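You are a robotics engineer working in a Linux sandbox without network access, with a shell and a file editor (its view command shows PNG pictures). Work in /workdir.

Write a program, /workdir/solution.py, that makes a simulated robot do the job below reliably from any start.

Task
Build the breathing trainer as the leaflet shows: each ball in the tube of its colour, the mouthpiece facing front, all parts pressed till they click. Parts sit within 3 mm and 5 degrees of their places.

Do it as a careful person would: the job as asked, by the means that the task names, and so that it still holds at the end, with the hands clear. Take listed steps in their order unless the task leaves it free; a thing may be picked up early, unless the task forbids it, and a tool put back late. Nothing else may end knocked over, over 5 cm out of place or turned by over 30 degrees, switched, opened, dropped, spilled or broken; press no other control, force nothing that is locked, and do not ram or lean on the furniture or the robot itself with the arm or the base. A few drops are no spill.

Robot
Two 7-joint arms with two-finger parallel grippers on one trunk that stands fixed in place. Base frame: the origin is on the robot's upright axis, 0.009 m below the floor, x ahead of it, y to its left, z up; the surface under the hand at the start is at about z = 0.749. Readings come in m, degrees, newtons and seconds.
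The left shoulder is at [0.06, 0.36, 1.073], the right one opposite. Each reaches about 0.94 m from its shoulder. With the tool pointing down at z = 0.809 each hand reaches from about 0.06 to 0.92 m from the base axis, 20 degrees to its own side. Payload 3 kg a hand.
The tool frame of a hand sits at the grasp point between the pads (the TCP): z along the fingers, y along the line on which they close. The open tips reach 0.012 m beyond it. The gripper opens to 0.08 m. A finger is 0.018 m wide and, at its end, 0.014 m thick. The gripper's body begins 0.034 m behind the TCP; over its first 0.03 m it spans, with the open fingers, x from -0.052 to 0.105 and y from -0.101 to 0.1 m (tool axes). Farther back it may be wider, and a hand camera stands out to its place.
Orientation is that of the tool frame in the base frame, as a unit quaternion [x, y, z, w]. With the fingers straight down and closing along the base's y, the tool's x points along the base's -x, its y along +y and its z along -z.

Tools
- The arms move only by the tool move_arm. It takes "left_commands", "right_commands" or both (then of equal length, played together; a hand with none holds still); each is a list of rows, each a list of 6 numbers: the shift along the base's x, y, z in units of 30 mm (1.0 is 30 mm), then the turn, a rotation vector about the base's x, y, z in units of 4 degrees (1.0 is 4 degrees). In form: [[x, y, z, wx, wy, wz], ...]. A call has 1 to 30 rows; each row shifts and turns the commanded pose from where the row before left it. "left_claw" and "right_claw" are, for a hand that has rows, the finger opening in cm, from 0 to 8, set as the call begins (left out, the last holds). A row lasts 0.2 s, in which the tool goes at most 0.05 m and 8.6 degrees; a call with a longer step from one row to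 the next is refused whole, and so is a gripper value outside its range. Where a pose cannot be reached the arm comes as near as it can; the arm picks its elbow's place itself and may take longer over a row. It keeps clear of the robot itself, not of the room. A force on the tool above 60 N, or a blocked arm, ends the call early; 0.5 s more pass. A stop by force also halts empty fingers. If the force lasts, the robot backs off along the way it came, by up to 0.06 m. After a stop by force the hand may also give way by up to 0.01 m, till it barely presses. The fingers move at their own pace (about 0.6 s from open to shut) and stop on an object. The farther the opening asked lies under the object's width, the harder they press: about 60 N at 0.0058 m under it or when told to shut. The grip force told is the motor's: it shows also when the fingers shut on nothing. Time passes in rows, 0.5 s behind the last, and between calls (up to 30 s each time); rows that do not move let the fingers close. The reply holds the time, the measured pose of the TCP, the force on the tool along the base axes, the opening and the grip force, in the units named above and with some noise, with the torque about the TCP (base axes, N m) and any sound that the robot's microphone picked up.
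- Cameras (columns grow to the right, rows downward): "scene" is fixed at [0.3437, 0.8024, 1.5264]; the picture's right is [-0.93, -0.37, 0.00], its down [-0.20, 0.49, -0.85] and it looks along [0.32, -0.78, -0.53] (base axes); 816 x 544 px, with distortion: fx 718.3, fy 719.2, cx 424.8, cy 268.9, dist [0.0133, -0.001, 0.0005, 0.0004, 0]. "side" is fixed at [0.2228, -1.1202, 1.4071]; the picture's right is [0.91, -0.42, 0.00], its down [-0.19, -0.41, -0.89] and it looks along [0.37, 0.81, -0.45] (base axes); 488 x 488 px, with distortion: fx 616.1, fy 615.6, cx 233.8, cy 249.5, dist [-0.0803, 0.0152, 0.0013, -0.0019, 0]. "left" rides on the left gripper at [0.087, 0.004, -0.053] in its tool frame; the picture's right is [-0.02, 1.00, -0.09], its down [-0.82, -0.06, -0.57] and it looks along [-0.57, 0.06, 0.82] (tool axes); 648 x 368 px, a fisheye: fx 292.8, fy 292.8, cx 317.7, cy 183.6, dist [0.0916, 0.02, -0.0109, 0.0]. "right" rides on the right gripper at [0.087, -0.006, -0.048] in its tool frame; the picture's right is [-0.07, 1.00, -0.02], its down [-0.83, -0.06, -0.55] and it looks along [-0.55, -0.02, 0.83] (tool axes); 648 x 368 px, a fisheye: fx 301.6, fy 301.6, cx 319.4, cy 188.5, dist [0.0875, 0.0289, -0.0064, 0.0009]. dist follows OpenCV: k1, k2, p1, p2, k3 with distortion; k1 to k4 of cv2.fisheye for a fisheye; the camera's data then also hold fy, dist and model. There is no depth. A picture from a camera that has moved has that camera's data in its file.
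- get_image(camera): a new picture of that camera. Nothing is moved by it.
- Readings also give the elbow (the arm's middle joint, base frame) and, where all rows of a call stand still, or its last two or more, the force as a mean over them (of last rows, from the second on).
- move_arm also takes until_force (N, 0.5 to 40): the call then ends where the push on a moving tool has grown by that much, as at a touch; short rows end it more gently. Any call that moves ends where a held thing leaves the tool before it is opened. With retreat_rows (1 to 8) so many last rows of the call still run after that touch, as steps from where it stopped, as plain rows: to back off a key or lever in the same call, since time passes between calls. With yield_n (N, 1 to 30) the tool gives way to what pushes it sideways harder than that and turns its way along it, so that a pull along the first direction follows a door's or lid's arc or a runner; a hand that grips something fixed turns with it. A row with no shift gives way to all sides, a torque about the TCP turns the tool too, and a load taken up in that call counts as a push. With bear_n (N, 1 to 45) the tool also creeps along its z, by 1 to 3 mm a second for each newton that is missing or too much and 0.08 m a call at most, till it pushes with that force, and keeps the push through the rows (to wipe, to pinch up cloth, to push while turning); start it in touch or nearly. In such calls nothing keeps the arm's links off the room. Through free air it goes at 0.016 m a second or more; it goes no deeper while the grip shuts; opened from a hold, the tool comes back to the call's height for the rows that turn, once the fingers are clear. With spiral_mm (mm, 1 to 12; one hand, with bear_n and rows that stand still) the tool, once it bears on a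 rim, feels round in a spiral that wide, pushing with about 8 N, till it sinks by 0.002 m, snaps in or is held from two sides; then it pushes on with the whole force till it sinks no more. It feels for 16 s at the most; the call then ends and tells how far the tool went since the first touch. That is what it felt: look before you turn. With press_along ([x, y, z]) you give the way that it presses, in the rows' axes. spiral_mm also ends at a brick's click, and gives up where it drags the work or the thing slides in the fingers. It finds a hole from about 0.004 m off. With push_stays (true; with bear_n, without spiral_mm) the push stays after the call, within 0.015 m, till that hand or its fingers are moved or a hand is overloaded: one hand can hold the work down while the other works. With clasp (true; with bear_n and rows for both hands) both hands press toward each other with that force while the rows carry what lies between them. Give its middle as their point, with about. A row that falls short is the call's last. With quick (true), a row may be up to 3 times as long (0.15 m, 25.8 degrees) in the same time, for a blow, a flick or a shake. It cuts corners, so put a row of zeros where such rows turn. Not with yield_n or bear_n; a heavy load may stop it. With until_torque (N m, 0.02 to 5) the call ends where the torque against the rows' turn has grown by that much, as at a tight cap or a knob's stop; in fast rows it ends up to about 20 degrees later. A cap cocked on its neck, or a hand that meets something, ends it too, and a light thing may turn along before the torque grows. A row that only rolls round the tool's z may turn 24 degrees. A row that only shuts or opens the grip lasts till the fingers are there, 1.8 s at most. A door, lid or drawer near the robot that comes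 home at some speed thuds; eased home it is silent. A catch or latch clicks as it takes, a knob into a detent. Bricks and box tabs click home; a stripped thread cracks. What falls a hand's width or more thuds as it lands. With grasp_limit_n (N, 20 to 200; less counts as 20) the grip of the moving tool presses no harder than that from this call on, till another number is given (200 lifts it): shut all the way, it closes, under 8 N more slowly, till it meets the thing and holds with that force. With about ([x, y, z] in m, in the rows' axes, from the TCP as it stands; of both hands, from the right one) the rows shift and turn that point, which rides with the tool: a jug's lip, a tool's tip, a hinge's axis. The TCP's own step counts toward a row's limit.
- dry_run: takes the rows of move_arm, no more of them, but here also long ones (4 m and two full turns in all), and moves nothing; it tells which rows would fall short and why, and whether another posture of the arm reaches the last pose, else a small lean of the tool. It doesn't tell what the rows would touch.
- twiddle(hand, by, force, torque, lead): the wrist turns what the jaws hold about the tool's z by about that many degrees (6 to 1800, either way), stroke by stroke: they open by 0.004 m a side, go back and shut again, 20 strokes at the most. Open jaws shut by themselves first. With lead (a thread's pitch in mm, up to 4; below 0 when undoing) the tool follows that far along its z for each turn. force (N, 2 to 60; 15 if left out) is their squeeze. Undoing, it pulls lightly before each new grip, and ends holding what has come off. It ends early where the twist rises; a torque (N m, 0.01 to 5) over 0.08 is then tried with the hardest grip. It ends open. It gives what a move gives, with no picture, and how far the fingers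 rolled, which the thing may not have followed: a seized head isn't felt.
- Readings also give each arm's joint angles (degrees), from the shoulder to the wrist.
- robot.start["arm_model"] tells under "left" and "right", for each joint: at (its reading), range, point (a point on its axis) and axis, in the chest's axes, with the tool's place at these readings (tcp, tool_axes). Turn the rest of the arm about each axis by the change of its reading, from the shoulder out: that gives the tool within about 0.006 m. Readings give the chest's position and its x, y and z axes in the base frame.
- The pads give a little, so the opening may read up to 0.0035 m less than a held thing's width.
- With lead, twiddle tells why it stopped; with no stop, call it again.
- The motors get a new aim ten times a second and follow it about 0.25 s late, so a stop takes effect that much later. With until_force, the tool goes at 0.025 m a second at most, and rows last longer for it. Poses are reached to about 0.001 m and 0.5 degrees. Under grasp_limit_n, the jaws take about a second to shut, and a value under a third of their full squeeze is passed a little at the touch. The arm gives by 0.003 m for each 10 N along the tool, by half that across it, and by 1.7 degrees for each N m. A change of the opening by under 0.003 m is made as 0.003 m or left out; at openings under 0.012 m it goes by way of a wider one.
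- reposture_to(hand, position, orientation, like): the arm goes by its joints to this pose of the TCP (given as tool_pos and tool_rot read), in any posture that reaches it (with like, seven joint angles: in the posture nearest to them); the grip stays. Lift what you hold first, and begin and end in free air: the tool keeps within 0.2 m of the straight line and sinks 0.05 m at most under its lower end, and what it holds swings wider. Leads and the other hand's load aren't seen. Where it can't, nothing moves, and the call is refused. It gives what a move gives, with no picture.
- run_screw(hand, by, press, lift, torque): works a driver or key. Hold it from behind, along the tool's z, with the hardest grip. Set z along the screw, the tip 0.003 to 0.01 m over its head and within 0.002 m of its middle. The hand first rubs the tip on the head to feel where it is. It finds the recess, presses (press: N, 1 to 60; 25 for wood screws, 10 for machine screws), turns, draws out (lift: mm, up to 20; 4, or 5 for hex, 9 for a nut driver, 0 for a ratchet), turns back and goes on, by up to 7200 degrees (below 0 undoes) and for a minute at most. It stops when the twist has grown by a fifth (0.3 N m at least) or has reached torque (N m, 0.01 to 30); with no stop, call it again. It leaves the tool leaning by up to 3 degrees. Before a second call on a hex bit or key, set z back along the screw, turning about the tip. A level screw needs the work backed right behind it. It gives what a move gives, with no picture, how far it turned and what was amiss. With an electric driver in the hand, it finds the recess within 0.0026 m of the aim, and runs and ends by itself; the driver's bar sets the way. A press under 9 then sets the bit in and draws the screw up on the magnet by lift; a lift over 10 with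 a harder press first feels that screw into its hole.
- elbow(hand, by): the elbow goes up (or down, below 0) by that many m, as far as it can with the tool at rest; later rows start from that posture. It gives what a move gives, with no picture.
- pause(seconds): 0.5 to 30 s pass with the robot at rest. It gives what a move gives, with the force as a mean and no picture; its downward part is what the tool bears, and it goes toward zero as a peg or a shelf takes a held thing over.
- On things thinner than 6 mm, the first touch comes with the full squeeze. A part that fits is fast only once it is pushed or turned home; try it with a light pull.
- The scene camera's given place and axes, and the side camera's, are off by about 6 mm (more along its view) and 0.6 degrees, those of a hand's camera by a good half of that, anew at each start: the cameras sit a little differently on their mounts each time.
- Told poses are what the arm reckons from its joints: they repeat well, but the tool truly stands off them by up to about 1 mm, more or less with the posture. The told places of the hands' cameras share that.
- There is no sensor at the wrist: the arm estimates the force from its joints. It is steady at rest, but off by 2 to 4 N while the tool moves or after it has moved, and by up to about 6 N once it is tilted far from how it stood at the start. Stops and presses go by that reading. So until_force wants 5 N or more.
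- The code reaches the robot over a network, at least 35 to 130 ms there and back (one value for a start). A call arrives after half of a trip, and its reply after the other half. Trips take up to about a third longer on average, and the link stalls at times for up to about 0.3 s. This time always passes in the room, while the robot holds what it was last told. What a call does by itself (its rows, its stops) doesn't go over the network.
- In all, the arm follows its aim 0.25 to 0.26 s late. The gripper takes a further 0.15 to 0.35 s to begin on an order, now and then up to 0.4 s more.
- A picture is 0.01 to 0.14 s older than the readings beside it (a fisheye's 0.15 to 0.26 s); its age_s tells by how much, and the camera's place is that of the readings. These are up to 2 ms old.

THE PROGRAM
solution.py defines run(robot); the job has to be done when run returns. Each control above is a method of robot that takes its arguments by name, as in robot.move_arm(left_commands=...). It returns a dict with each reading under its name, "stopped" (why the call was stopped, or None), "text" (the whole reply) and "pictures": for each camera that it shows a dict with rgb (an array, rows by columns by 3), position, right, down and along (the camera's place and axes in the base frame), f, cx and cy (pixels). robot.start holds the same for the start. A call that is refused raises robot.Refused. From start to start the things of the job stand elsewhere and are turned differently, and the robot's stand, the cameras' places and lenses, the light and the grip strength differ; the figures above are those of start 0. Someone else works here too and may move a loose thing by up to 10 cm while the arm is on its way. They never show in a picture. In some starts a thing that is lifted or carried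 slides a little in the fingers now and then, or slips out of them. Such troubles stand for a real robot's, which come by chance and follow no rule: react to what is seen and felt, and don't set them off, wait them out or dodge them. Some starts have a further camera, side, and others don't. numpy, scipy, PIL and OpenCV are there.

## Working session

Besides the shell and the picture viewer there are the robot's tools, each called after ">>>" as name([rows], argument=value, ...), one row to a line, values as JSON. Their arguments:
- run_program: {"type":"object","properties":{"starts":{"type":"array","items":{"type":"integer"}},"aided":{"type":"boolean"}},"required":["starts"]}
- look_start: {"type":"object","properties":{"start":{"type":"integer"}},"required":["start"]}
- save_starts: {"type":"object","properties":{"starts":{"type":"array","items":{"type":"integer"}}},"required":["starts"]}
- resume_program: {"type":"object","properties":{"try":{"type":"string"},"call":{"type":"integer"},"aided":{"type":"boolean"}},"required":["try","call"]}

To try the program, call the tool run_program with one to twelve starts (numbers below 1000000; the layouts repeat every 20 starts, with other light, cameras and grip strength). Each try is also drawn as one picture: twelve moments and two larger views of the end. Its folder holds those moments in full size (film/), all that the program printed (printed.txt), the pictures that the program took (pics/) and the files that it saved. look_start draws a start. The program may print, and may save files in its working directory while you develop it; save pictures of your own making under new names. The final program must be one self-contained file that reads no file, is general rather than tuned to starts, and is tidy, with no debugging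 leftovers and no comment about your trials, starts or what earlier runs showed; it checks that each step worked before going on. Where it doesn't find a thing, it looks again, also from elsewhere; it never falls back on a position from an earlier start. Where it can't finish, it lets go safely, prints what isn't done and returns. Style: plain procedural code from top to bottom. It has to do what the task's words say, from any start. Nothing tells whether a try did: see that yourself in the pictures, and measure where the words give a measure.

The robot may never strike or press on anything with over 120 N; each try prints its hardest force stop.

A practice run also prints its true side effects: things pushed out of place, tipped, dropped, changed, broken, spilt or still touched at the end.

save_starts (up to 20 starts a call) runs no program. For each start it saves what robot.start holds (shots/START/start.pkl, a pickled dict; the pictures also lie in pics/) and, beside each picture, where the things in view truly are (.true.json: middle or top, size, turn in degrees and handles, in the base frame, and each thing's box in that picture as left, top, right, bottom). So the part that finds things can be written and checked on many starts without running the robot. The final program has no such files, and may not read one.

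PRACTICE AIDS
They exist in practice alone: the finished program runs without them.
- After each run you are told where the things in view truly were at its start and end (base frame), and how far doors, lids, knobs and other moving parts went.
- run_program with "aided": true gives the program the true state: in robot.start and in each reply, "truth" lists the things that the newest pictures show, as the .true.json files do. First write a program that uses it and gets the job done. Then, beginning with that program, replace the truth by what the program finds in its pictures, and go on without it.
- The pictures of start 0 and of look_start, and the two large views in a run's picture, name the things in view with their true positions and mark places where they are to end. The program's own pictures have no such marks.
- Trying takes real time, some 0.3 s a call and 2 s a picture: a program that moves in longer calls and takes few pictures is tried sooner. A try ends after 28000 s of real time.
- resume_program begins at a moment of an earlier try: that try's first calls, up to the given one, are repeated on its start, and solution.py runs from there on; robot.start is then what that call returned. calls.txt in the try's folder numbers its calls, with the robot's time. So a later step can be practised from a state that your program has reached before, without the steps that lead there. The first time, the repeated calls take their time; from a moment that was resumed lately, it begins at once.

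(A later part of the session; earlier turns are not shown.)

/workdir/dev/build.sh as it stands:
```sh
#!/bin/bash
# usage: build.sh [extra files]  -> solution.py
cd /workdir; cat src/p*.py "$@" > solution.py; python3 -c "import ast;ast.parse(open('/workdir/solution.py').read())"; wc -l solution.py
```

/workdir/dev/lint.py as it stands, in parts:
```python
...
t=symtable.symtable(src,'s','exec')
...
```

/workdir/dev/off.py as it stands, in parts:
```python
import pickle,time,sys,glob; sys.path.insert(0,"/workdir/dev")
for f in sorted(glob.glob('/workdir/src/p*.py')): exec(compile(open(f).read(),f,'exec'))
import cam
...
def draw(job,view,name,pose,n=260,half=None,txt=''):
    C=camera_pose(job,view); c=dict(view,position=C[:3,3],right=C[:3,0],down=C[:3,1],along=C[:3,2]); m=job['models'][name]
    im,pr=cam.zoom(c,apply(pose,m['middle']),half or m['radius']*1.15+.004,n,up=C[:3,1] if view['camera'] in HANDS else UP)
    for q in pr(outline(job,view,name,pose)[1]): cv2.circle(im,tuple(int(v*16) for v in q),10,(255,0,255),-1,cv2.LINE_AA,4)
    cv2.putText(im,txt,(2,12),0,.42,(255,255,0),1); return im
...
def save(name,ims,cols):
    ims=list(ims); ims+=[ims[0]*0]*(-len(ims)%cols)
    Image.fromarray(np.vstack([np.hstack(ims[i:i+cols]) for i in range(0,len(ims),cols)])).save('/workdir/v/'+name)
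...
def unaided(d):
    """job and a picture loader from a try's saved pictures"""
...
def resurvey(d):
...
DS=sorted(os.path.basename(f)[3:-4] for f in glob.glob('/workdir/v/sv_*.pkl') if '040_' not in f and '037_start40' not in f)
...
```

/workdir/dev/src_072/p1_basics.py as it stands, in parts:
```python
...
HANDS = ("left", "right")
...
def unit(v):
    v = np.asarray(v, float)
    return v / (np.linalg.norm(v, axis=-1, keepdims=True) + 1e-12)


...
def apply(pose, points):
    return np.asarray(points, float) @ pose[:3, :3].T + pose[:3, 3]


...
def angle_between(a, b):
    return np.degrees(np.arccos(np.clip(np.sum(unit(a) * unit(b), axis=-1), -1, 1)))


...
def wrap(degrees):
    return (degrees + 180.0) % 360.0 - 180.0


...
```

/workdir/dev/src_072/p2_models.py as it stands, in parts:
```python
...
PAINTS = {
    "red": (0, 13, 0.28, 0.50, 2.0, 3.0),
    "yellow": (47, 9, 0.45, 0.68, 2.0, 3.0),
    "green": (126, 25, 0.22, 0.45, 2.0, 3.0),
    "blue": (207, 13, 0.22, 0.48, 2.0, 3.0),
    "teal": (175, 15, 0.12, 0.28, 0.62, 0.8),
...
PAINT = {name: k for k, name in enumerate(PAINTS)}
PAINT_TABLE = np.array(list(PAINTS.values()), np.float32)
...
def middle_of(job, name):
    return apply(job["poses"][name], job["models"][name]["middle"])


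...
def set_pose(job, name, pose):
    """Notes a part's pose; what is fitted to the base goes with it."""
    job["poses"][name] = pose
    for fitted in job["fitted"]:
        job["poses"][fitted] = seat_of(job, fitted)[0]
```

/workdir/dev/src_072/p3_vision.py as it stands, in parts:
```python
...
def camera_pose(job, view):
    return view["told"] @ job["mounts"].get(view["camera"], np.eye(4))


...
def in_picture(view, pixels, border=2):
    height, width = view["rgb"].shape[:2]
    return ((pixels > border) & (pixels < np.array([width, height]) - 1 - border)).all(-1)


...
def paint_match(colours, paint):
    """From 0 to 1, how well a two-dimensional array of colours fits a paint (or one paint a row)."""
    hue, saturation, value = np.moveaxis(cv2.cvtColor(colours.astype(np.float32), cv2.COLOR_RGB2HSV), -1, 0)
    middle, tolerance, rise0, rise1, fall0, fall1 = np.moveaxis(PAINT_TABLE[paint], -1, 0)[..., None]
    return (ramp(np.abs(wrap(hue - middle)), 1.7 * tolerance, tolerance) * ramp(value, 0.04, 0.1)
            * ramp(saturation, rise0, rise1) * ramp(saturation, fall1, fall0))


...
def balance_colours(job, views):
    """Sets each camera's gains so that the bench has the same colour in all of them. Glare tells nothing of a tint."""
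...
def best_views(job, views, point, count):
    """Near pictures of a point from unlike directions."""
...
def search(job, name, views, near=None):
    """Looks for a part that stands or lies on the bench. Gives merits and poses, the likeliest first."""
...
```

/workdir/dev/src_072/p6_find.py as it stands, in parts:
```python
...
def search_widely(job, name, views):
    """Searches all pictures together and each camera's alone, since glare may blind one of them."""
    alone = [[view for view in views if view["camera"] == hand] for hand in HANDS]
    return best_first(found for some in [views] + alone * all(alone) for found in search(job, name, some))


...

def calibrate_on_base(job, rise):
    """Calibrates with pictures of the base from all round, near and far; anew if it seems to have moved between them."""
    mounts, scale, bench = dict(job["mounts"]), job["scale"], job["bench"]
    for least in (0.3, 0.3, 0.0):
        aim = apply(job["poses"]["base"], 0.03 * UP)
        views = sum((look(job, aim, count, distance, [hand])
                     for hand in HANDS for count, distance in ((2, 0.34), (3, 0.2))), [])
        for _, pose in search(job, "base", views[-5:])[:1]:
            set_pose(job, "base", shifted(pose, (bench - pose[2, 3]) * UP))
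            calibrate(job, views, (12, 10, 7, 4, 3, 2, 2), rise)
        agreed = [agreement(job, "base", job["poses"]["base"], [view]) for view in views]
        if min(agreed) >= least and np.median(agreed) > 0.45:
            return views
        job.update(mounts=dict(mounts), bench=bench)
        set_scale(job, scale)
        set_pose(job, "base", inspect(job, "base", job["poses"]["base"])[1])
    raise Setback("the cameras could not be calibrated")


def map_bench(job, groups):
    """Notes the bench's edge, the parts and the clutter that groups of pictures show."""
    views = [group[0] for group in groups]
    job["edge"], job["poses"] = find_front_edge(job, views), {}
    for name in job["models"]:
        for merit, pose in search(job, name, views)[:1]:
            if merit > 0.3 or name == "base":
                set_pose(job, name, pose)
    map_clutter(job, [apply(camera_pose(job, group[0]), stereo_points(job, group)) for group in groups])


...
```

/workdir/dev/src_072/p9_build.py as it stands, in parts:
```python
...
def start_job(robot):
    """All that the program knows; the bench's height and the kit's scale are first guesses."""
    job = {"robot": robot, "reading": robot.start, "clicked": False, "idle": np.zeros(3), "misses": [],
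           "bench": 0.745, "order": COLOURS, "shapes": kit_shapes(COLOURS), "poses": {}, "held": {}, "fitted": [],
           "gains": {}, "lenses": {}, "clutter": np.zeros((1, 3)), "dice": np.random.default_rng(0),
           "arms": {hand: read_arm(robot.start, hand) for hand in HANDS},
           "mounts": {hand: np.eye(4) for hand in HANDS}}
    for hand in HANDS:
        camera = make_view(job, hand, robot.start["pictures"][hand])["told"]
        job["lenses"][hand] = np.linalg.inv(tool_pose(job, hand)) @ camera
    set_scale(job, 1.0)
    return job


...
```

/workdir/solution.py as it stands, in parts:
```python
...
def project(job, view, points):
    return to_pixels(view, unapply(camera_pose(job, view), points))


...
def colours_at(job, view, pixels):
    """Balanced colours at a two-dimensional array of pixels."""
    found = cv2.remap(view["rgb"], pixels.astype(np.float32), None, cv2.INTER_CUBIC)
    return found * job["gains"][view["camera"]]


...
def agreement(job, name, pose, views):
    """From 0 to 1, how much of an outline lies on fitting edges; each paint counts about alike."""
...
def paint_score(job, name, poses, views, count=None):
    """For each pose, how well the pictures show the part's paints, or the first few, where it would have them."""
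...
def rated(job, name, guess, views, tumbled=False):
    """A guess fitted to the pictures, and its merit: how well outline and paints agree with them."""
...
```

```bash
cd /workdir && cat dev/mont.py && cat > dev/t_171.py <<'EOF'
exec(open('/workdir/dev/off.py').read())
job,groups,close=resurvey('073_start171')
print({k:v*255 for k,v in job['gains'].items()},job['bench'],job['scale'])
for n,p in job['poses'].items(): print(n,middle_of(job,n))
j2,fs,load=unaided('073_start171')
print(len(fs))
T=np.array([.655,-.25,.766])
near=[]
for f in fs:
    n=int(os.path.basename(f).split('_')[0])
    if n>850:
        p=json.load(open(f)); d=T-np.array(p['position'])
        if np.linalg.norm(d)<.33 and angle_between(d,np.array(p['along']))<27: near.append((n,os.path.basename(f)[:-5].split('_')[1][0],round(np.linalg.norm(d),2)))
print(near)
views=[g[0] for g in groups]
job['poses'].pop('mouthpiece',0)
for tag,vs in (('both',views),('l',views[:4]),('r',views[4:])):
    print(tag,[(round(m,2),apply(p,job['models']['mouthpiece']['middle'])) for m,p in search(job,'mouthpiece',vs)[:3]])
EOF
python3 dev/t_171.py
```

```text
import sys,glob,json,os
from PIL import Image,ImageDraw
d,a,b=sys.argv[1],int(sys.argv[2]),int(sys.argv[3]); cols=int(sys.argv[4]) if len(sys.argv)>4 else 3
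fs=sorted([f for f in glob.glob(f'/workdir/runs/{d}/pics/*.png') if a<=int(os.path.basename(f).split('_')[0])<=b],key=lambda f:int(os.path.basename(f).split('_')[0]))
w=1296//cols; h=w*368//648
W=Image.new('RGB',(w*cols,h*((len(fs)+cols-1)//cols)))
for i,f in enumerate(fs):
    im=Image.open(f).convert('RGB').resize((w,h),Image.LANCZOS).rotate(180); p=json.load(open(f[:-3]+'json'))['position']
    ImageDraw.Draw(im).text((3,3),os.path.basename(f)[:-4]+' '+str([round(x,2) for x in p]),fill=(255,0,255)); W.paste(im,((i%cols)*w,(i//cols)*h))
W.save('/workdir/v/m.png'); print(len(fs))
{'right': array([0.848, 0.896, 0.95 ], dtype=float32), 'left': array([0.923, 0.946, 0.948], dtype=float32)} 0.7387904684667453 0.9958973058110087
base [ 0.762 -0.127  0.796]
top [ 0.605 -0.147  0.747]
red tube [0.852 0.195 0.792]
yellow tube [0.816 0.081 0.754]
green tube [0.634 0.045 0.753]
mouthpiece [ 0.655 -0.25   0.765]
filter [ 0.586 -0.294  0.763]
red ball [ 0.755 -0.394  0.758]
green ball [ 0.757 -0.348  0.758]
682
[(866, 'r', 0.28), (1033, 'r', 0.18), (1038, 'r', 0.18), (1043, 'r', 0.27), (1048, 'r', 0.27), (1058, 'l', 0.22), (1063, 'l', 0.22), (1072, 'r', 0.27), (1077, 'r', 0.28), (1082, 'r', 0.29), (1087, 'r', 0.28), (1092, 'r', 0.18), (1097, 'r', 0.18), (1102, 'r', 0.27), (1107, 'r', 0.27), (1118, 'l', 0.22), (1123, 'l', 0.22), (1219, 'r', 0.18), (1224, 'r', 0.18), (1229, 'r', 0.27), (1235, 'r', 0.27), (1244, 'l', 0.22), (1249, 'l', 0.22), (1299, 'r', 0.18), (1304, 'r', 0.18), (1309, 'r', 0.27), (1315, 'r', 0.27), (1324, 'l', 0.22), (1329, 'l', 0.22), (1375, 'r', 0.18), (1380, 'r', 0.18), (1385, 'r', 0.27), (1390, 'r', 0.27), (1400, 'l', 0.22), (1405, 'l', 0.22), (1414, 'r', 0.27), (1419, 'r', 0.28), (1424, 'r', 0.29), (1429, 'r', 0.28), (1434, 'r', 0.18), (1439, 'r', 0.18), (1444,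 'r', 0.27), (1449, 'r', 0.27), (1460, 'l', 0.22), (1465, 'l', 0.22), (1561, 'r', 0.18), (1566, 'r', 0.18), (1571, 'r', 0.27), (1576, 'r', 0.27), (1586, 'l', 0.22), (1591, 'l', 0.22), (1641, 'r', 0.17), (1646, 'r', 0.17), (1651, 'r', 0.26), (1656, 'r', 0.27), (1668, 'l', 0.22), (1673, 'l', 0.22), (1719, 'r', 0.18), (1724, 'r', 0.18), (1729, 'r', 0.27), (1734, 'r', 0.27), (1744, 'l', 0.22), (1749, 'l', 0.22), (1760, 'r', 0.27), (1766, 'r', 0.28), (1771, 'r', 0.29), (1776, 'r', 0.28), (1781, 'r', 0.18), (1786, 'r', 0.18), (1791, 'r', 0.27), (1796, 'r', 0.27), (1805, 'l', 0.22), (1810, 'l', 0.22), (1860, 'r', 0.18), (1865, 'r', 0.18), (1870, 'r', 0.27), (1875, 'r', 0.27), (1887, 'l', 0.22), (1892, 'l', 0.22), (1941, 'r', 0.18), (1946, 'r', 0.18), (1952, 'r', 0.27), (1957, 'r', 0.27), (1969, 'l', 0.22), (1974, 'l', 0.22), (2023, 'r', 0.18), (2028, 'r', 0.18), (2033, 'r', 0.27), (2038, 'r', 0.27), (2050, 'l', 0.22), (2055, 'l', 0.22), (2101, 'r', 0.18), (2106, 'r', 0.18), (2111, 'r', 0.27), (2116, 'r', 0.27), (2127, 'l', 0.22), (2132, 'l', 0.22), (2143, 'r', 0.27), (2148, 'r', 0.28), (2153, 'r', 0.29), (2158, 'r', 0.28), (2163, 'r', 0.18), (2168, 'r', 0.18), (2173, 'r', 0.27), (2178, 'r', 0.27), (2188, 'l', 0.22), (2193, 'l', 0.22), (2284, 'r', 0.33), (2289, 'r', 0.18), (2294, 'r', 0.18), (2299, 'r', 0.27), (2304, 'r', 0.27), (2316, 'l', 0.22), (2321, 'l', 0.22), (2371, 'r', 0.18), (2376, 'r', 0.18), (2381, 'r', 0.27), (2386, 'r', 0.27), (2396, 'l', 0.22), (2401, 'l', 0.22), (2448, 'r', 0.18), (2453, 'r', 0.18), (2458, 'r', 0.27), (2464, 'r', 0.27), (2476, 'l', 0.22), (2481, 'l', 0.22), (2490, 'r', 0.27), (2495, 'r', 0.28), (2500, 'r', 0.29), (2506, 'r', 0.28), (2511, 'r', 0.18), (2516, 'r', 0.18), (2521, 'r', 0.27), (2526, 'r', 0.27), (2536, 'l', 0.22), (2541, 'l', 0.22), (2591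, 'r', 0.17), (2596, 'r', 0.17), (2601, 'r', 0.26), (2606, 'r', 0.26), (2615, 'l', 0.22), (2620, 'l', 0.22), (2669, 'r', 0.18), (2674, 'r', 0.18), (2679, 'r', 0.27), (2684, 'r', 0.27), (2695, 'l', 0.22), (2700, 'l', 0.22), (2750, 'r', 0.18), (2755, 'r', 0.18), (2760, 'r', 0.27), (2766, 'r', 0.27), (2775, 'l', 0.22), (2780, 'l', 0.22), (2828, 'r', 0.18), (2833, 'r', 0.18), (2838, 'r', 0.27), (2843, 'r', 0.27), (2854, 'l', 0.22), (2859, 'l', 0.22), (2868, 'r', 0.27), (2873, 'r', 0.28), (2878, 'r', 0.29), (2883, 'r', 0.28), (2888, 'r', 0.18), (2893, 'r', 0.18), (2898, 'r', 0.27), (2903, 'r', 0.27), (2915, 'l', 0.22), (2920, 'l', 0.22), (2971, 'r', 0.17), (2976, 'r', 0.17), (2981, 'r', 0.26), (2986, 'r', 0.26), (2997, 'l', 0.22), (3002, 'l', 0.22), (3051, 'r', 0.18), (3056, 'r', 0.18), (3061, 'r', 0.27), (3066, 'r', 0.27), (3075, 'l', 0.22), (3080, 'l', 0.22), (3129, 'r', 0.18), (3134, 'r', 0.18), (3139, 'r', 0.27), (3144, 'r', 0.27), (3157, 'l', 0.22), (3162, 'l', 0.22), (3208, 'r', 0.18), (3213, 'r', 0.18), (3218, 'r', 0.27), (3223, 'r', 0.27), (3235, 'l', 0.22), (3240, 'l', 0.22), (3249, 'r', 0.27), (3254, 'r', 0.28), (3259, 'r', 0.29), (3264, 'r', 0.28), (3269, 'r', 0.18), (3274, 'r', 0.18), (3279, 'r', 0.27), (3284, 'r', 0.27), (3295, 'l', 0.22), (3300, 'l', 0.22), (3397, 'r', 0.18), (3402, 'r', 0.18), (3407, 'r', 0.27), (3413, 'r', 0.27), (3422, 'l', 0.22), (3427, 'l', 0.22), (3477, 'r', 0.18), (3482, 'r', 0.18), (3487, 'r', 0.27), (3492, 'r', 0.27), (3503, 'l', 0.22), (3508, 'l', 0.22), (3555, 'r', 0.18), (3560, 'r', 0.18), (3565, 'r', 0.27), (3570, 'r', 0.27), (3582, 'l', 0.22), (3587, 'l', 0.22), (3596, 'r', 0.27), (3601, 'r', 0.28), (3606, 'r', 0.29), (3611, 'r', 0.28), (3616, 'r', 0.18), (3621, 'r', 0.18), (3626, 'r', 0.27), (3631, 'r', 0.27), (3642, 'l', 0.22), (3647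, 'l', 0.22), (3696, 'r', 0.17), (3701, 'r', 0.17), (3706, 'r', 0.26), (3711, 'r', 0.26), (3723, 'l', 0.22), (3728, 'l', 0.22), (3779, 'r', 0.18), (3784, 'r', 0.18), (3789, 'r', 0.27), (3794, 'r', 0.27), (3804, 'l', 0.22), (3809, 'l', 0.22), (3859, 'r', 0.18), (3864, 'r', 0.18), (3869, 'r', 0.27), (3874, 'r', 0.27), (3886, 'l', 0.22), (3891, 'l', 0.22), (3938, 'r', 0.18), (3943, 'r', 0.18), (3948, 'r', 0.27), (3953, 'r', 0.27), (3963, 'l', 0.22), (3968, 'l', 0.22), (3977, 'r', 0.27), (3982, 'r', 0.28), (3987, 'r', 0.29), (3992, 'r', 0.28), (3997, 'r', 0.18), (4003, 'r', 0.18), (4008, 'r', 0.27), (4013, 'r', 0.27), (4023, 'l', 0.22), (4028, 'l', 0.22), (4123, 'r', 0.18), (4128, 'r', 0.18), (4133, 'r', 0.27), (4138, 'r', 0.27), (4147, 'l', 0.22), (4152, 'l', 0.22), (4203, 'r', 0.18), (4208, 'r', 0.18), (4213, 'r', 0.27), (4218, 'r', 0.27), (4231, 'l', 0.22), (4236, 'l', 0.22)]
both [(0.49, array([ 0.655, -0.25 ,  0.765])), (0.26, array([ 0.652, -0.244,  0.754])), (0.24, array([ 0.661, -0.243,  0.752]))]
l [(0.45, array([ 0.656, -0.249,  0.764])), (0.27, array([ 0.663, -0.254,  0.753])), (0.25, array([ 0.657, -0.249,  0.754]))]
r [(0.49, array([ 0.655, -0.25 ,  0.765])), (0.26, array([ 0.652, -0.244,  0.754])), (0.24, array([ 0.661, -0.243,  0.752]))]
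```

View /workdir/runs/073_start171/film.png

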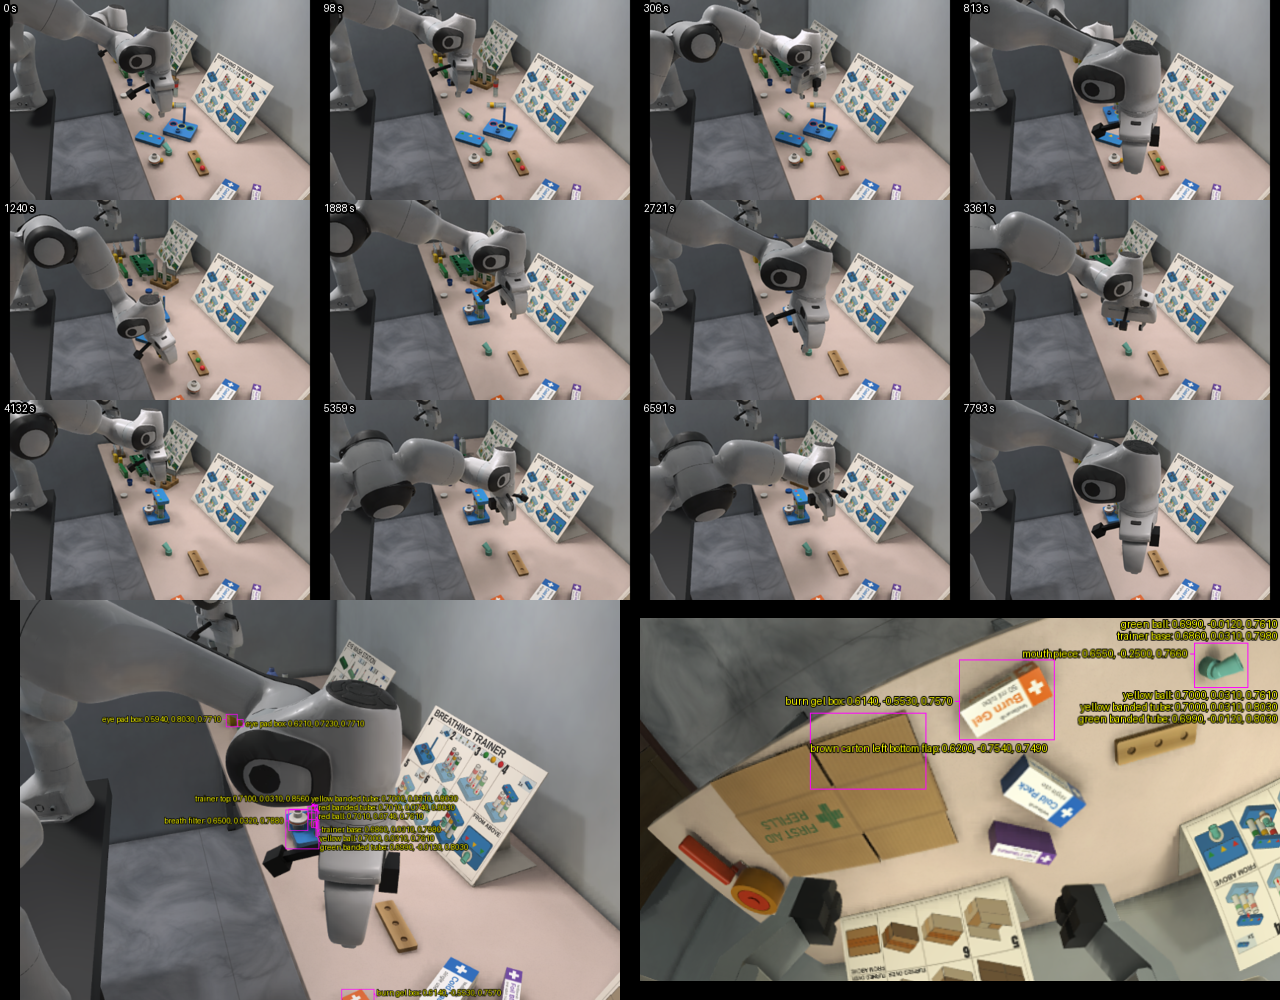

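```bash
cd /workdir && sed -n 95,120p solution.py && sed -n 250,272p solution.py && grep -n "paint_match\|PAINT\[" solution.py && sed -n 488,546p solution.py && cat > dev/t_171b.py <<'EOF'
exec(open('/workdir/dev/off.py').read())
job,groups,close=resurvey('073_start171')
j2,fs,load=unaided('073_start171')
F={int(os.path.basename(f).split('_')[0]):f for f in fs}
P=job['poses']['mouthpiece']; job['poses']={}
ims=[]
for ns in ((1033,1038),(1043,1048),(1058,1063)):
    V=[load(F[n]) for n in ns]
    m,p=rated(job,'mouthpiece',P,V)
    print(ns,'merit %.2f agree %.2f paint %.2f'%(m,agreement(job,'mouthpiece',p,V),paint_score(job,'mouthpiece',p[None],V)[0]))
    for v in V:
        pts=np.vstack([x[0] for x in job['models']['mouthpiece']['patches']])
        c=colours_at(job,v,project(job,v,apply(p,pts))[None]); h=cv2.cvtColor(c.astype(np.float32),cv2.COLOR_RGB2HSV)[0]
        h0=cv2.cvtColor((c/job['gains'][v['camera']]/255).astype(np.float32),cv2.COLOR_RGB2HSV)[0]
        print('   ',np.percentile(h,[20,50,80],axis=0).T.round(2).tolist(),np.median(h0,0))
        ims.append(draw(job,v,'mouthpiece',p,200))
save('m.png',ims,6)
EOF
python3 dev/t_171b.py
```

```text
# ---------------------------------------------------------------- part shapes (drawn in mm, at scale 1)

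# Hue, its tolerance, and the saturations over which a paint's match rises and falls again.
PAINTS = {
    "red": (0, 13, 0.28, 0.50, 2.0, 3.0),
    "yellow": (47, 9, 0.45, 0.68, 2.0, 3.0),
    "green": (126, 25, 0.22, 0.45, 2.0, 3.0),
    "blue": (207, 13, 0.22, 0.48, 2.0, 3.0),
    "teal": (175, 15, 0.12, 0.28, 0.62, 0.8),
    "orange": (18, 9, 0.24, 0.45, 2.0, 3.0),
    "white": (0, 180, -2.0, -1.0, 0.10, 0.30),
    "clear": (0, 180, -2.0, -1.0, 0.07, 0.19),
    "dark": (0, 180, -2.0, -1.0, 0.35, 0.6),
}
PAINT = {name: k for k, name in enumerate(PAINTS)}
PAINT_TABLE = np.array(list(PAINTS.values()), np.float32)
SMOOTH, CREASE, PRINT = range(3)

PITCH, ROW_Y, POST_Y, PORT_Y = 43.0, 14.2, 43.2, -35.6  # places on the base; its front is -y
DECK, POST_TOP, PORT_TOP = 24.0, 115.0, 38.0
TUBE_RADIUS, TUBE_LENGTH, BALL_RADIUS, FILTER_HEIGHT = 14.5, 105.0, 10.5, 48.0
SEATS = {"tube": (ROW_Y, 10.0, 14.0), "ball": (ROW_Y, 20.5, 105.0), "top": (ROW_Y + 10.0, 107.0, 8.0),
         "filter": (PORT_Y, DECK, 14.0), "mouthpiece": (PORT_Y, 58.0, 14.0)}  # y, z and depth
SPOUT = frame(turn(EX, 55.0), (0.0, 0.0, 24.6))


def filter_shape():
    pieces = [solid(lathe([(24.1, 23), (24.1, 27)]), "orange"),
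              solid(lathe([(14.3, 16), (24, 20), (24, 30), (11, 34)]), "white"),
              solid(lathe([(11, 34), (11, FILTER_HEIGHT - 1.5), (9.7, FILTER_HEIGHT)]), "white"),
              solid(lathe([(14.3, 0), (14.3, 20)]), "white"),
              printed(circle(8.8, FILTER_HEIGHT), "white", hole=True)]
    patches = [(circle(24, 25), circle(1, 0), "orange"), patch(pieces[1]), patch(pieces[2], 20)]
    beacon = (["white", "orange"], (0, 0, 28), 20)
    return shape("filter", pieces, patches, beacon, [UP, (0.9, 0, 0.44), (0.8, 0, -0.6), -UP], True)


def mouthpiece_shape():
    pieces = [solid(lathe([(14.3, 0), (14.3, 18), (11.5, 20.3)]), "teal"),
              solid(sphere(10.5, 23), "teal"),
              solid(np.vstack([spout_oval(9.9, 8.4, 0), spout_oval(12.6, 8.8, 14), spout_oval(13.9, 9.2, 30)]), "teal"),
              solid(np.vstack([spout_oval(14.7, 10.3, 29.5), spout_oval(14.7, 10.3, 32)]), "teal"),
              printed(spout_oval(11.8, 7.8, 32), "teal", SPOUT[:3, 2]),
              printed(circle(12.3, 0), "teal", -UP)]
    on_back = [turn(SPOUT[:3, 2], roll) @ turn(EX, 142) @ UP for roll in (0, -25, 25, -55, 55, -90, 90)]
    beacon = (["teal"], (0, -8, 25), 20)
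    return shape("mouthpiece", pieces, [patch(pieces[k], 50) for k in (0, 2, 3)], beacon, [UP] + on_back)


154:            "paint": np.full(len(edge), PAINT[paint])}
403:def paint_match(colours, paint):
519:    match = paint_match(profile, paint)
523:    likely = strength * np.where((paint >= PAINT["white"])[:, None], plain, coloured)
628:            good = good + np.sum(shown * paint_match(colours_at(job, view, pixels), PAINT[paint]), 1)
649:    match = paint_match(colours, PAINT[paint])
651:        white = paint_match(colours, PAINT["white"]) * colours.min(2) ** 2
1434:    match = {colour: paint_match(seen, PAINT[colour]).mean(1) for colour in COLOURS}
    return index[shown], points[shown], (front1 & front2 & (model["kind"] == CREASE))[index[shown]]


def find_edges(job, view, name, pose, reach):
    """Looks across each stroke of an outline for edges: their offsets (in pixels, or 0.6 mm if that is more)
    and how likely each is."""
    model, eye = job["models"][name], camera_pose(job, view)[:3, 3]
    index, points, inner = outline(job, view, name, pose)
    if len(index) < 6:
        return None
    along = unit(model["step"][index] @ pose[:3, :3].T)
    across = unit(np.cross(along, points - eye))
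    across *= np.where(np.sum(across * (model["outward"][index] @ pose[:3, :3].T), 1) < 0, -1, 1)[:, None]
    pixels, ahead, aside = project(job, view, np.array([points, points + 1e-4 * along, points + 1e-4 * across]))
    tangent = unit(ahead - pixels)
    normal = tangent[:, ::-1] * [1, -1]
    gain = np.sum(normal * (aside - pixels), 1) / 1e-4
    stride = np.maximum(1.0, 0.0006 * np.abs(gain))[:, None]
    normal, tangent = normal * np.sign(gain)[:, None] * stride, tangent * stride

    steps = np.arange(-reach - 2, reach + 2.1, 0.5)
    lines = pixels[:, None] + steps[:, None] * normal[:, None]
    profile = sum(colours_at(job, view, lines + k * tangent[:, None]) for k in (-1, 0, 1)) / 3
    slope = ndimage.gaussian_filter1d(profile / job["gains"][view["camera"]], 1.2, axis=1, order=1)
    slope = 2 * np.linalg.norm(slope, axis=2)
    before, here, after = slope[:, 3:-5], slope[:, 4:-4], slope[:, 5:-3]
    offsets = steps[4:-4] + np.clip(0.25 * (before - after) / np.minimum(before - 2 * here + after, -1e-6), -0.3, 0.3)
    strength = ((here > before) & (here >= after)) * ramp(here / view["noise"], 2.0, 6.0)
    strength *= ramp(here / (ndimage.maximum_filter1d(slope, 11, axis=1)[:, 4:-4] + 1e-6), 0.15, 0.6)

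    paint = model["paint"][index]
    match = paint_match(profile, paint)
    inside, outside = match[:, 1:-7], match[:, 7:-1]
    coloured = np.where(inner[:, None], 0.4 * inside * outside, np.maximum(inside - outside, 0.25 * inside)) + 0.02
    plain = 0.15 + 0.35 * np.maximum(inside, ramp(inside - outside, 0.0, 0.5))
    likely = strength * np.where((paint >= PAINT["white"])[:, None], plain, coloured)
    return {"points": points, "pull": across * np.abs(gain)[:, None] / stride, "offsets": offsets,
            "likely": likely, "paint": paint, "view": view}


def edges_in(job, views, name, pose, reach):
    return list(filter(None, (find_edges(job, view, name, pose, reach) for view in views)))


def strokes_shown(job, name, pose, views):
    return sum(len(outline(job, view, name, pose)[0]) for view in views)


def agreement(job, name, pose, views):
    """From 0 to 1, how much of an outline lies on fitting edges; each paint counts about alike."""
    found = edges_in(job, views, name, pose, 3)
    if not found:
        return 0.0
    likely, offsets, paint = (np.concatenate([edges[key] for edges in found]) for key in ("likely", "offsets", "paint"))
    hits = (ramp(likely, 0.02, 0.25) * ramp(np.abs(offsets), 1.8, 0.6)).max(1)
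    weight = np.bincount(paint)[paint] ** -0.5
    return float(np.sum(hits * weight) / (np.sum(weight) + 0.5))


(1033, 1038) merit 0.43 agree 0.43 paint 0.63
    [[146.59, 159.66, 162.93], [0.24, 0.38, 0.4], [0.29, 0.39, 0.49]] [149.143   0.344   0.431]
    [[147.58, 159.09, 161.88], [0.26, 0.37, 0.4], [0.38, 0.43, 0.46]] [147.498   0.336   0.475]
(1043, 1048) merit 0.39 agree 0.39 paint 0.57
    [[136.48, 158.32, 161.08], [0.18, 0.37, 0.4], [0.36, 0.46, 0.49]] [146.921   0.333   0.514]
    [[126.02, 158.16, 163.06], [0.16, 0.35, 0.39], [0.39, 0.51, 0.58]] [146.738   0.313   0.573]
(1058, 1063) merit 0.51 agree 0.51 paint 0.69
    [[146.29, 159.53, 162.27], [0.24, 0.36, 0.47], [0.19, 0.34, 0.55]] [158.462   0.345   0.355]
    [[144.49, 158.54, 161.51], [0.27, 0.36, 0.39], [0.29, 0.43, 0.54]] [157.346   0.341   0.455]
```

View /workdir/v/m.png

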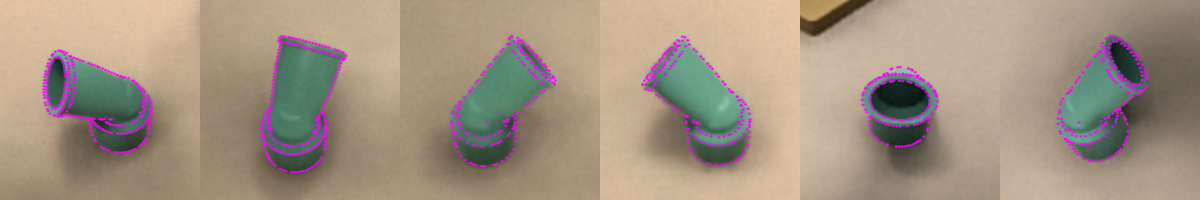

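```bash
cd /workdir && cat > dev/t_hue.py <<'EOF'
exec(open('/workdir/dev/off.py').read())
cv2.setNumThreads(1)
def hue_of(job,name,views,paint):
    pose=job['poses'][name]; out=[]
    for pts,nor,p in job['models'][name]['patches']:
        if p!=paint: continue
        placed=apply(pose,pts)
        for v in views:
            px=project(job,v,placed); tw=np.sum(nor@pose[:3,:3].T*unit(camera_pose(job,v)[:3,3]-placed),-1)
            h=cv2.cvtColor(colours_at(job,v,px[None]).astype(np.float32),cv2.COLOR_RGB2HSV)[0]
            out.append(h[in_picture(v,px)&(tw>.4)])
    if not out: return np.nan,np.nan
    h=np.vstack(out); d=wrap(h[:,0]-PAINTS[paint][0]); ok=(np.abs(d)<2.5*PAINTS[paint][1])&(h[:,1]>PAINTS[paint][2])
    return (np.median(d[ok]),np.median(h[ok,1])) if ok.sum()>5 else (np.nan,np.nan)
rows=[]
for d in DS:
    job,groups,close=resurvey(d); views=[g[0] for g in groups]; balance_colours(job,views); r=[]
    for name,paint in (('mouthpiece','teal'),('top','blue'),('red ball','red'),('yellow ball','yellow'),('green ball','green'),('filter','orange')):
        if name not in job['poses']: r.append([np.nan]*4); continue
        V=best_views(job,views,middle_of(job,name),4); h,s=hue_of(job,name,V,paint)
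        m0=rated(job,name,job['poses'][name],V)[0]
        PAINT_TABLE[PAINT[paint],0]+=np.nan_to_num(h); m1=rated(job,name,job['poses'][name],V)[0]; PAINT_TABLE[PAINT[paint],0]=PAINTS[paint][0]
        r.append([h,s,m0,m1])
    rows.append(r)
R=np.array(rows); print(len(R))
for k,p in enumerate(('teal','blue','red','yellow','green','orange')):
    print(p,'hue',np.nanpercentile(R[:,k,0],[0,10,50,90,100]).round(0),'sat',np.nanpercentile(R[:,k,1],[0,50,100]).round(2),'m0',np.nanpercentile(R[:,k,2],[0,10,50]).round(2),'m1',np.nanpercentile(R[:,k,3],[0,10,50]).round(2),'nan',np.isnan(R[:,k,0]).sum())
o=np.argsort(R[:,0,0])
for i in list(o[:9])+list(o[-9:]): print(DS[i],R[i,0].round(2))
EOF
time python3 dev/t_hue.py
```

```text
59
teal hue [-13.  -9.  -0.   7.  12.] sat [0.27 0.36 0.44] m0 [0.4  0.56 0.64] m1 [0.43 0.57 0.64] nan 2
blue hue [-7. -1.  2.  7.  9.] sat [0.46 0.59 0.7 ] m0 [0.54 0.59 0.67] m1 [0.54 0.59 0.67] nan 0
red hue [-4. -0.  5.  8. 11.] sat [0.58 0.73 0.81] m0 [0.66 0.84 0.91] m1 [0.66 0.84 0.91] nan 0
yellow hue [-8. -5. -2.  0.  3.] sat [0.64 0.78 0.89] m0 [0.53 0.61 0.74] m1 [0.48 0.62 0.75] nan 1
green hue [-13.  -6.  -1.   5.  10.] sat [0.46 0.57 0.62] m0 [0.56 0.7  0.91] m1 [0.56 0.71 0.91] nan 0
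orange hue [-6. -1.  2.  7. 10.] sat [0.28 0.4  0.56] m0 [0.25 0.46 0.52] m1 [0.25 0.46 0.52] nan 2
056_start95 [-12.73   0.37   0.59   0.65]
028_start20 [-12.4    0.35   0.58   0.6 ]
063_start146 [-11.99   0.34   0.64   0.66]
073_start171 [-11.82   0.39   0.49   0.56]
028_start32 [-9.79  0.36  0.62  0.64]
034_start33 [-9.42  0.36  0.48  0.56]
039_start53 [-9.12  0.38  0.45  0.54]
049_start68 [-8.91  0.4   0.64  0.66]
049_start65 [-8.79  0.34  0.57  0.64]
028_start31 [6.81 0.41 0.65 0.63]
037_start43 [7.82 0.36 0.68 0.65]
037_start44 [8.45 0.37 0.63 0.6 ]
034_start24 [9.56 0.44 0.61 0.59]
039_start59 [10.15  0.39  0.68  0.67]
063_start145 [12.02  0.35  0.61  0.58]
028_start36 [12.22  0.37  0.72  0.72]
061_start123 [nan nan nan nan]
063_start123 [nan nan nan nan]
real	0m37.932s
user	0m36.783s
sys	0m1.021s
```

```bash
cd /workdir && python3 - <<'EOF'
import glob
def rep(old,new,count=1):
    n=0
    for p in sorted(glob.glob('/workdir/src/p*.py')):
        s=open(p).read(); n+=s.count(old)
        if old in s: open(p,'w').write(s.replace(old,new))
    assert n==count,(old,n)
rep('PAINT_TABLE = np.array(list(PAINTS.values()), np.float32)\n','')
rep('def paint_match(colours, paint):','def paint_match(job, colours, paint):')
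rep('np.moveaxis(PAINT_TABLE[paint], -1, 0)','np.moveaxis(job["paints"][paint], -1, 0)')
rep('paint_match(profile, paint)','paint_match(job, profile, paint)')
rep('paint_match(colours_at(','paint_match(job, colours_at(')
rep('paint_match(colours, PAINT[','paint_match(job, colours, PAINT[',2)
rep('paint_match(seen, PAINT[','paint_match(job, seen, PAINT[')
rep('''           "mounts": {hand: np.eye(4) for hand in HANDS}}
''','''           "mounts": {hand: np.eye(4) for hand in HANDS}, "paints": np.array(list(PAINTS.values()), np.float32)}
''')
rep('''def calibrate_on_base(job, rise):
''','''def widen_teal(job, views):
    """Widens the mouthpiece's paint toward green by as much as its hue leans that way."""
    middle, tolerance, least = PAINTS["teal"][:3]
    points = apply(job["poses"]["mouthpiece"], job["models"]["mouthpiece"]["patches"][1][0])
    seen = np.hstack([colours_at(job, view, project(job, view, points[None])) for view in views])
    hue, saturation, _ = cv2.cvtColor(seen.astype(np.float32), cv2.COLOR_RGB2HSV)[0].T
    lean = middle - np.median(np.append(hue[(np.abs(hue - middle) < 2.5 * tolerance) & (saturation > least)], middle))
    more = np.clip(lean, 0, 20) / 2
    job["paints"][PAINT["teal"], :2] = middle - more, tolerance + more


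def calibrate_on_base(job, rise):
''')
rep('''    map_bench(job, groups)
    set_pose(job, "base", base)
''','''    map_bench(job, groups)
    set_pose(job, "base", base)
    if "mouthpiece" in job["poses"]:
        widen_teal(job, best_views(job, views, middle_of(job, "mouthpiece"), 4) or views)
''')
EOF
dev/build.sh && python3 dev/lint.py
cat >> dev/off.py <<'EOF'
_resurvey=resurvey
def resurvey(d):
    job,groups,close=_resurvey(d); job['paints']=np.array(list(PAINTS.values()),np.float32); return job,groups,close
EOF
cat > dev/t_hue2.py <<'EOF'
exec(open('/workdir/dev/off.py').read())
cv2.setNumThreads(1)
def two(job,views,c):
    P=job['poses'].pop('mouthpiece'); r=search_widely(job,'mouthpiece',views); job['poses']['mouthpiece']=P
    d=[(m,np.linalg.norm(apply(p,job['models']['mouthpiece']['middle'])-c)) for m,p in r]
    return round(max([m for m,x in d if x<.03]+[0]),2),round(max([m for m,x in d if x>.05]+[0]),2)
for d in DS[int(sys.argv[1])::2]:
    job,groups,close=resurvey(d); views=[g[0] for g in groups]; balance_colours(job,views)
    if 'mouthpiece' not in job['poses']: continue
    c=middle_of(job,'mouthpiece'); old=job['paints'].copy()
    widen_teal(job,best_views(job,views,c,4)); new=job['paints']; t=new[PAINT['teal'],:2]
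    if t[1]>17.5:
        b=two(job,views,c); job['paints']=old; a=two(job,views,c); print(d,t.round(1),a,b,flush=True)
EOF
export OMP_NUM_THREADS=1 OPENBLAS_NUM_THREADS=1; (python3 dev/t_hue2.py 0 > v/w0.txt 2>&1 & python3 dev/t_hue2.py 1 > v/w1.txt 2>&1; wait); cat v/w0.txt v/w1.txt
sed -i "s/^P=job\['poses'\]\['mouthpiece'\]/widen_teal(job,best_views(job,[g[0] for g in groups],middle_of(job,'mouthpiece'),4)); &/" dev/t_171b.py && python3 dev/t_171b.py | grep merit
```

```text
2417 solution.py
unused: []
long lines []
028_start20 [168.9  21.1] (0.58, 0.25) (0.62, 0.3)
028_start32 [170.1  19.9] (0.62, 0.28) (0.64, 0.27)
034_start33 [169.6  20.4] (0.5, 0.27) (0.58, 0.34)
034_start38 [172.5  17.5] (0.69, 0.23) (0.71, 0.2)
039_start53 [169.6  20.4] (0.46, 0.29) (0.59, 0.38)
049_start63 [171.8  18.2] (0.71, 0.22) (0.73, 0.26)
049_start65 [170.7  19.3] (0.58, 0.26) (0.64, 0.36)
056_start95 [168.4  21.6] (0.59, 0.32) (0.66, 0.34)
063_start146 [168.9  21.1] (0.67, 0.26) (0.71, 0.23)
073_start171 [168.9  21.1] (0.49, 0.22) (0.63, 0.32)
028_start23 [172.4  17.6] (0.77, 0.22) (0.81, 0.26)
028_start28 [172.5  17.5] (0.74, 0.3) (0.73, 0.48)
037_start46 [170.7  19.3] (0.69, 0.23) (0.71, 0.33)
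037_start48 [170.9  19.1] (0.63, 0.25) (0.63, 0.3)
039_start52 [171.5  18.5] (0.75, 0.3) (0.78, 0.27)
039_start56 [172.4  17.6] (0.71, 0.28) (0.71, 0.36)
039_start58 [171.7  18.3] (0.72, 0.24) (0.72, 0.29)
049_start68 [170.8  19.2] (0.64, 0.32) (0.66, 0.35)
051_start70 [171.2  18.8] (0.68, 0.4) (0.69, 0.39)
(1033, 1038) merit 0.60 agree 0.60 paint 0.77
(1043, 1048) merit 0.60 agree 0.60 paint 0.69
(1058, 1063) merit 0.69 agree 0.69 paint 0.84
```

```bash
cd /workdir && cat > dev/t_28.py <<'EOF'
exec(open('/workdir/dev/off.py').read())
ims=[]
for d in ('028_start28','039_start53'):
    job,groups,close=resurvey(d); views=[g[0] for g in groups]; balance_colours(job,views)
    c=middle_of(job,'mouthpiece'); widen_teal(job,best_views(job,views,c,4)); job['poses'].pop('mouthpiece')
    m,p=[(m,p) for m,p in search_widely(job,'mouthpiece',views) if np.linalg.norm(apply(p,job['models']['mouthpiece']['middle'])-c)>.05][0]
    x=apply(p,job['models']['mouthpiece']['middle']); V=best_views(job,views,x,4)
    print(d,round(m,2),x,'with the nearest views',round(rated(job,'mouthpiece',p,V)[0],2))
    ims+=[draw(job,v,'mouthpiece',p,200,.07) for v in V[:3]]
save('m.png',ims,6)
EOF
python3 dev/t_28.py; cp solution.py dev/final_074.py; rm -rf dev/src_074; cp -r src dev/src_074; diff dev/final_072.py solution.py
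```

```text
028_start28 0.48 [0.877 0.479 0.746] with the nearest views 0.09
039_start53 0.38 [0.955 0.377 0.756] with the nearest views 0.15
110d109
< PAINT_TABLE = np.array(list(PAINTS.values()), np.float32)
403c402
< def paint_match(colours, paint):
---
> def paint_match(job, colours, paint):
406c405
<     middle, tolerance, rise0, rise1, fall0, fall1 = np.moveaxis(PAINT_TABLE[paint], -1, 0)[..., None]
---
>     middle, tolerance, rise0, rise1, fall0, fall1 = np.moveaxis(job["paints"][paint], -1, 0)[..., None]
519c518
<     match = paint_match(profile, paint)
---
>     match = paint_match(job, profile, paint)
628c627
<             good = good + np.sum(shown * paint_match(colours_at(job, view, pixels), PAINT[paint]), 1)
---
>             good = good + np.sum(shown * paint_match(job, colours_at(job, view, pixels), PAINT[paint]), 1)
649c648
<     match = paint_match(colours, PAINT[paint])
---
>     match = paint_match(job, colours, PAINT[paint])
651c650
<         white = paint_match(colours, PAINT["white"]) * colours.min(2) ** 2
---
>         white = paint_match(job, colours, PAINT["white"]) * colours.min(2) ** 2
1434c1433
<     match = {colour: paint_match(seen, PAINT[colour]).mean(1) for colour in COLOURS}
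---
>     match = {colour: paint_match(job, seen, PAINT[colour]).mean(1) for colour in COLOURS}
1437a1437,1447
> def widen_teal(job, views):
>     """Widens the mouthpiece's paint toward green by as much as its hue leans that way."""
>     middle, tolerance, least = PAINTS["teal"][:3]
>     points = apply(job["poses"]["mouthpiece"], job["models"]["mouthpiece"]["patches"][1][0])
>     seen = np.hstack([colours_at(job, view, project(job, view, points[None])) for view in views])
>     hue, saturation, _ = cv2.cvtColor(seen.astype(np.float32), cv2.COLOR_RGB2HSV)[0].T
>     lean = middle - np.median(np.append(hue[(np.abs(hue - middle) < 2.5 * tolerance) & (saturation > least)], middle))
>     more = np.clip(lean, 0, 20) / 2
>     job["paints"][PAINT["teal"], :2] = middle - more, tolerance + more
> 
> 
1485a1496,1497
>     if "mouthpiece" in job["poses"]:
>         widen_teal(job, best_views(job, views, middle_of(job, "mouthpiece"), 4) or views)
2383c2395
<            "mounts": {hand: np.eye(4) for hand in HANDS}}
---
>            "mounts": {hand: np.eye(4) for hand in HANDS}, "paints": np.array(list(PAINTS.values()), np.float32)}
```

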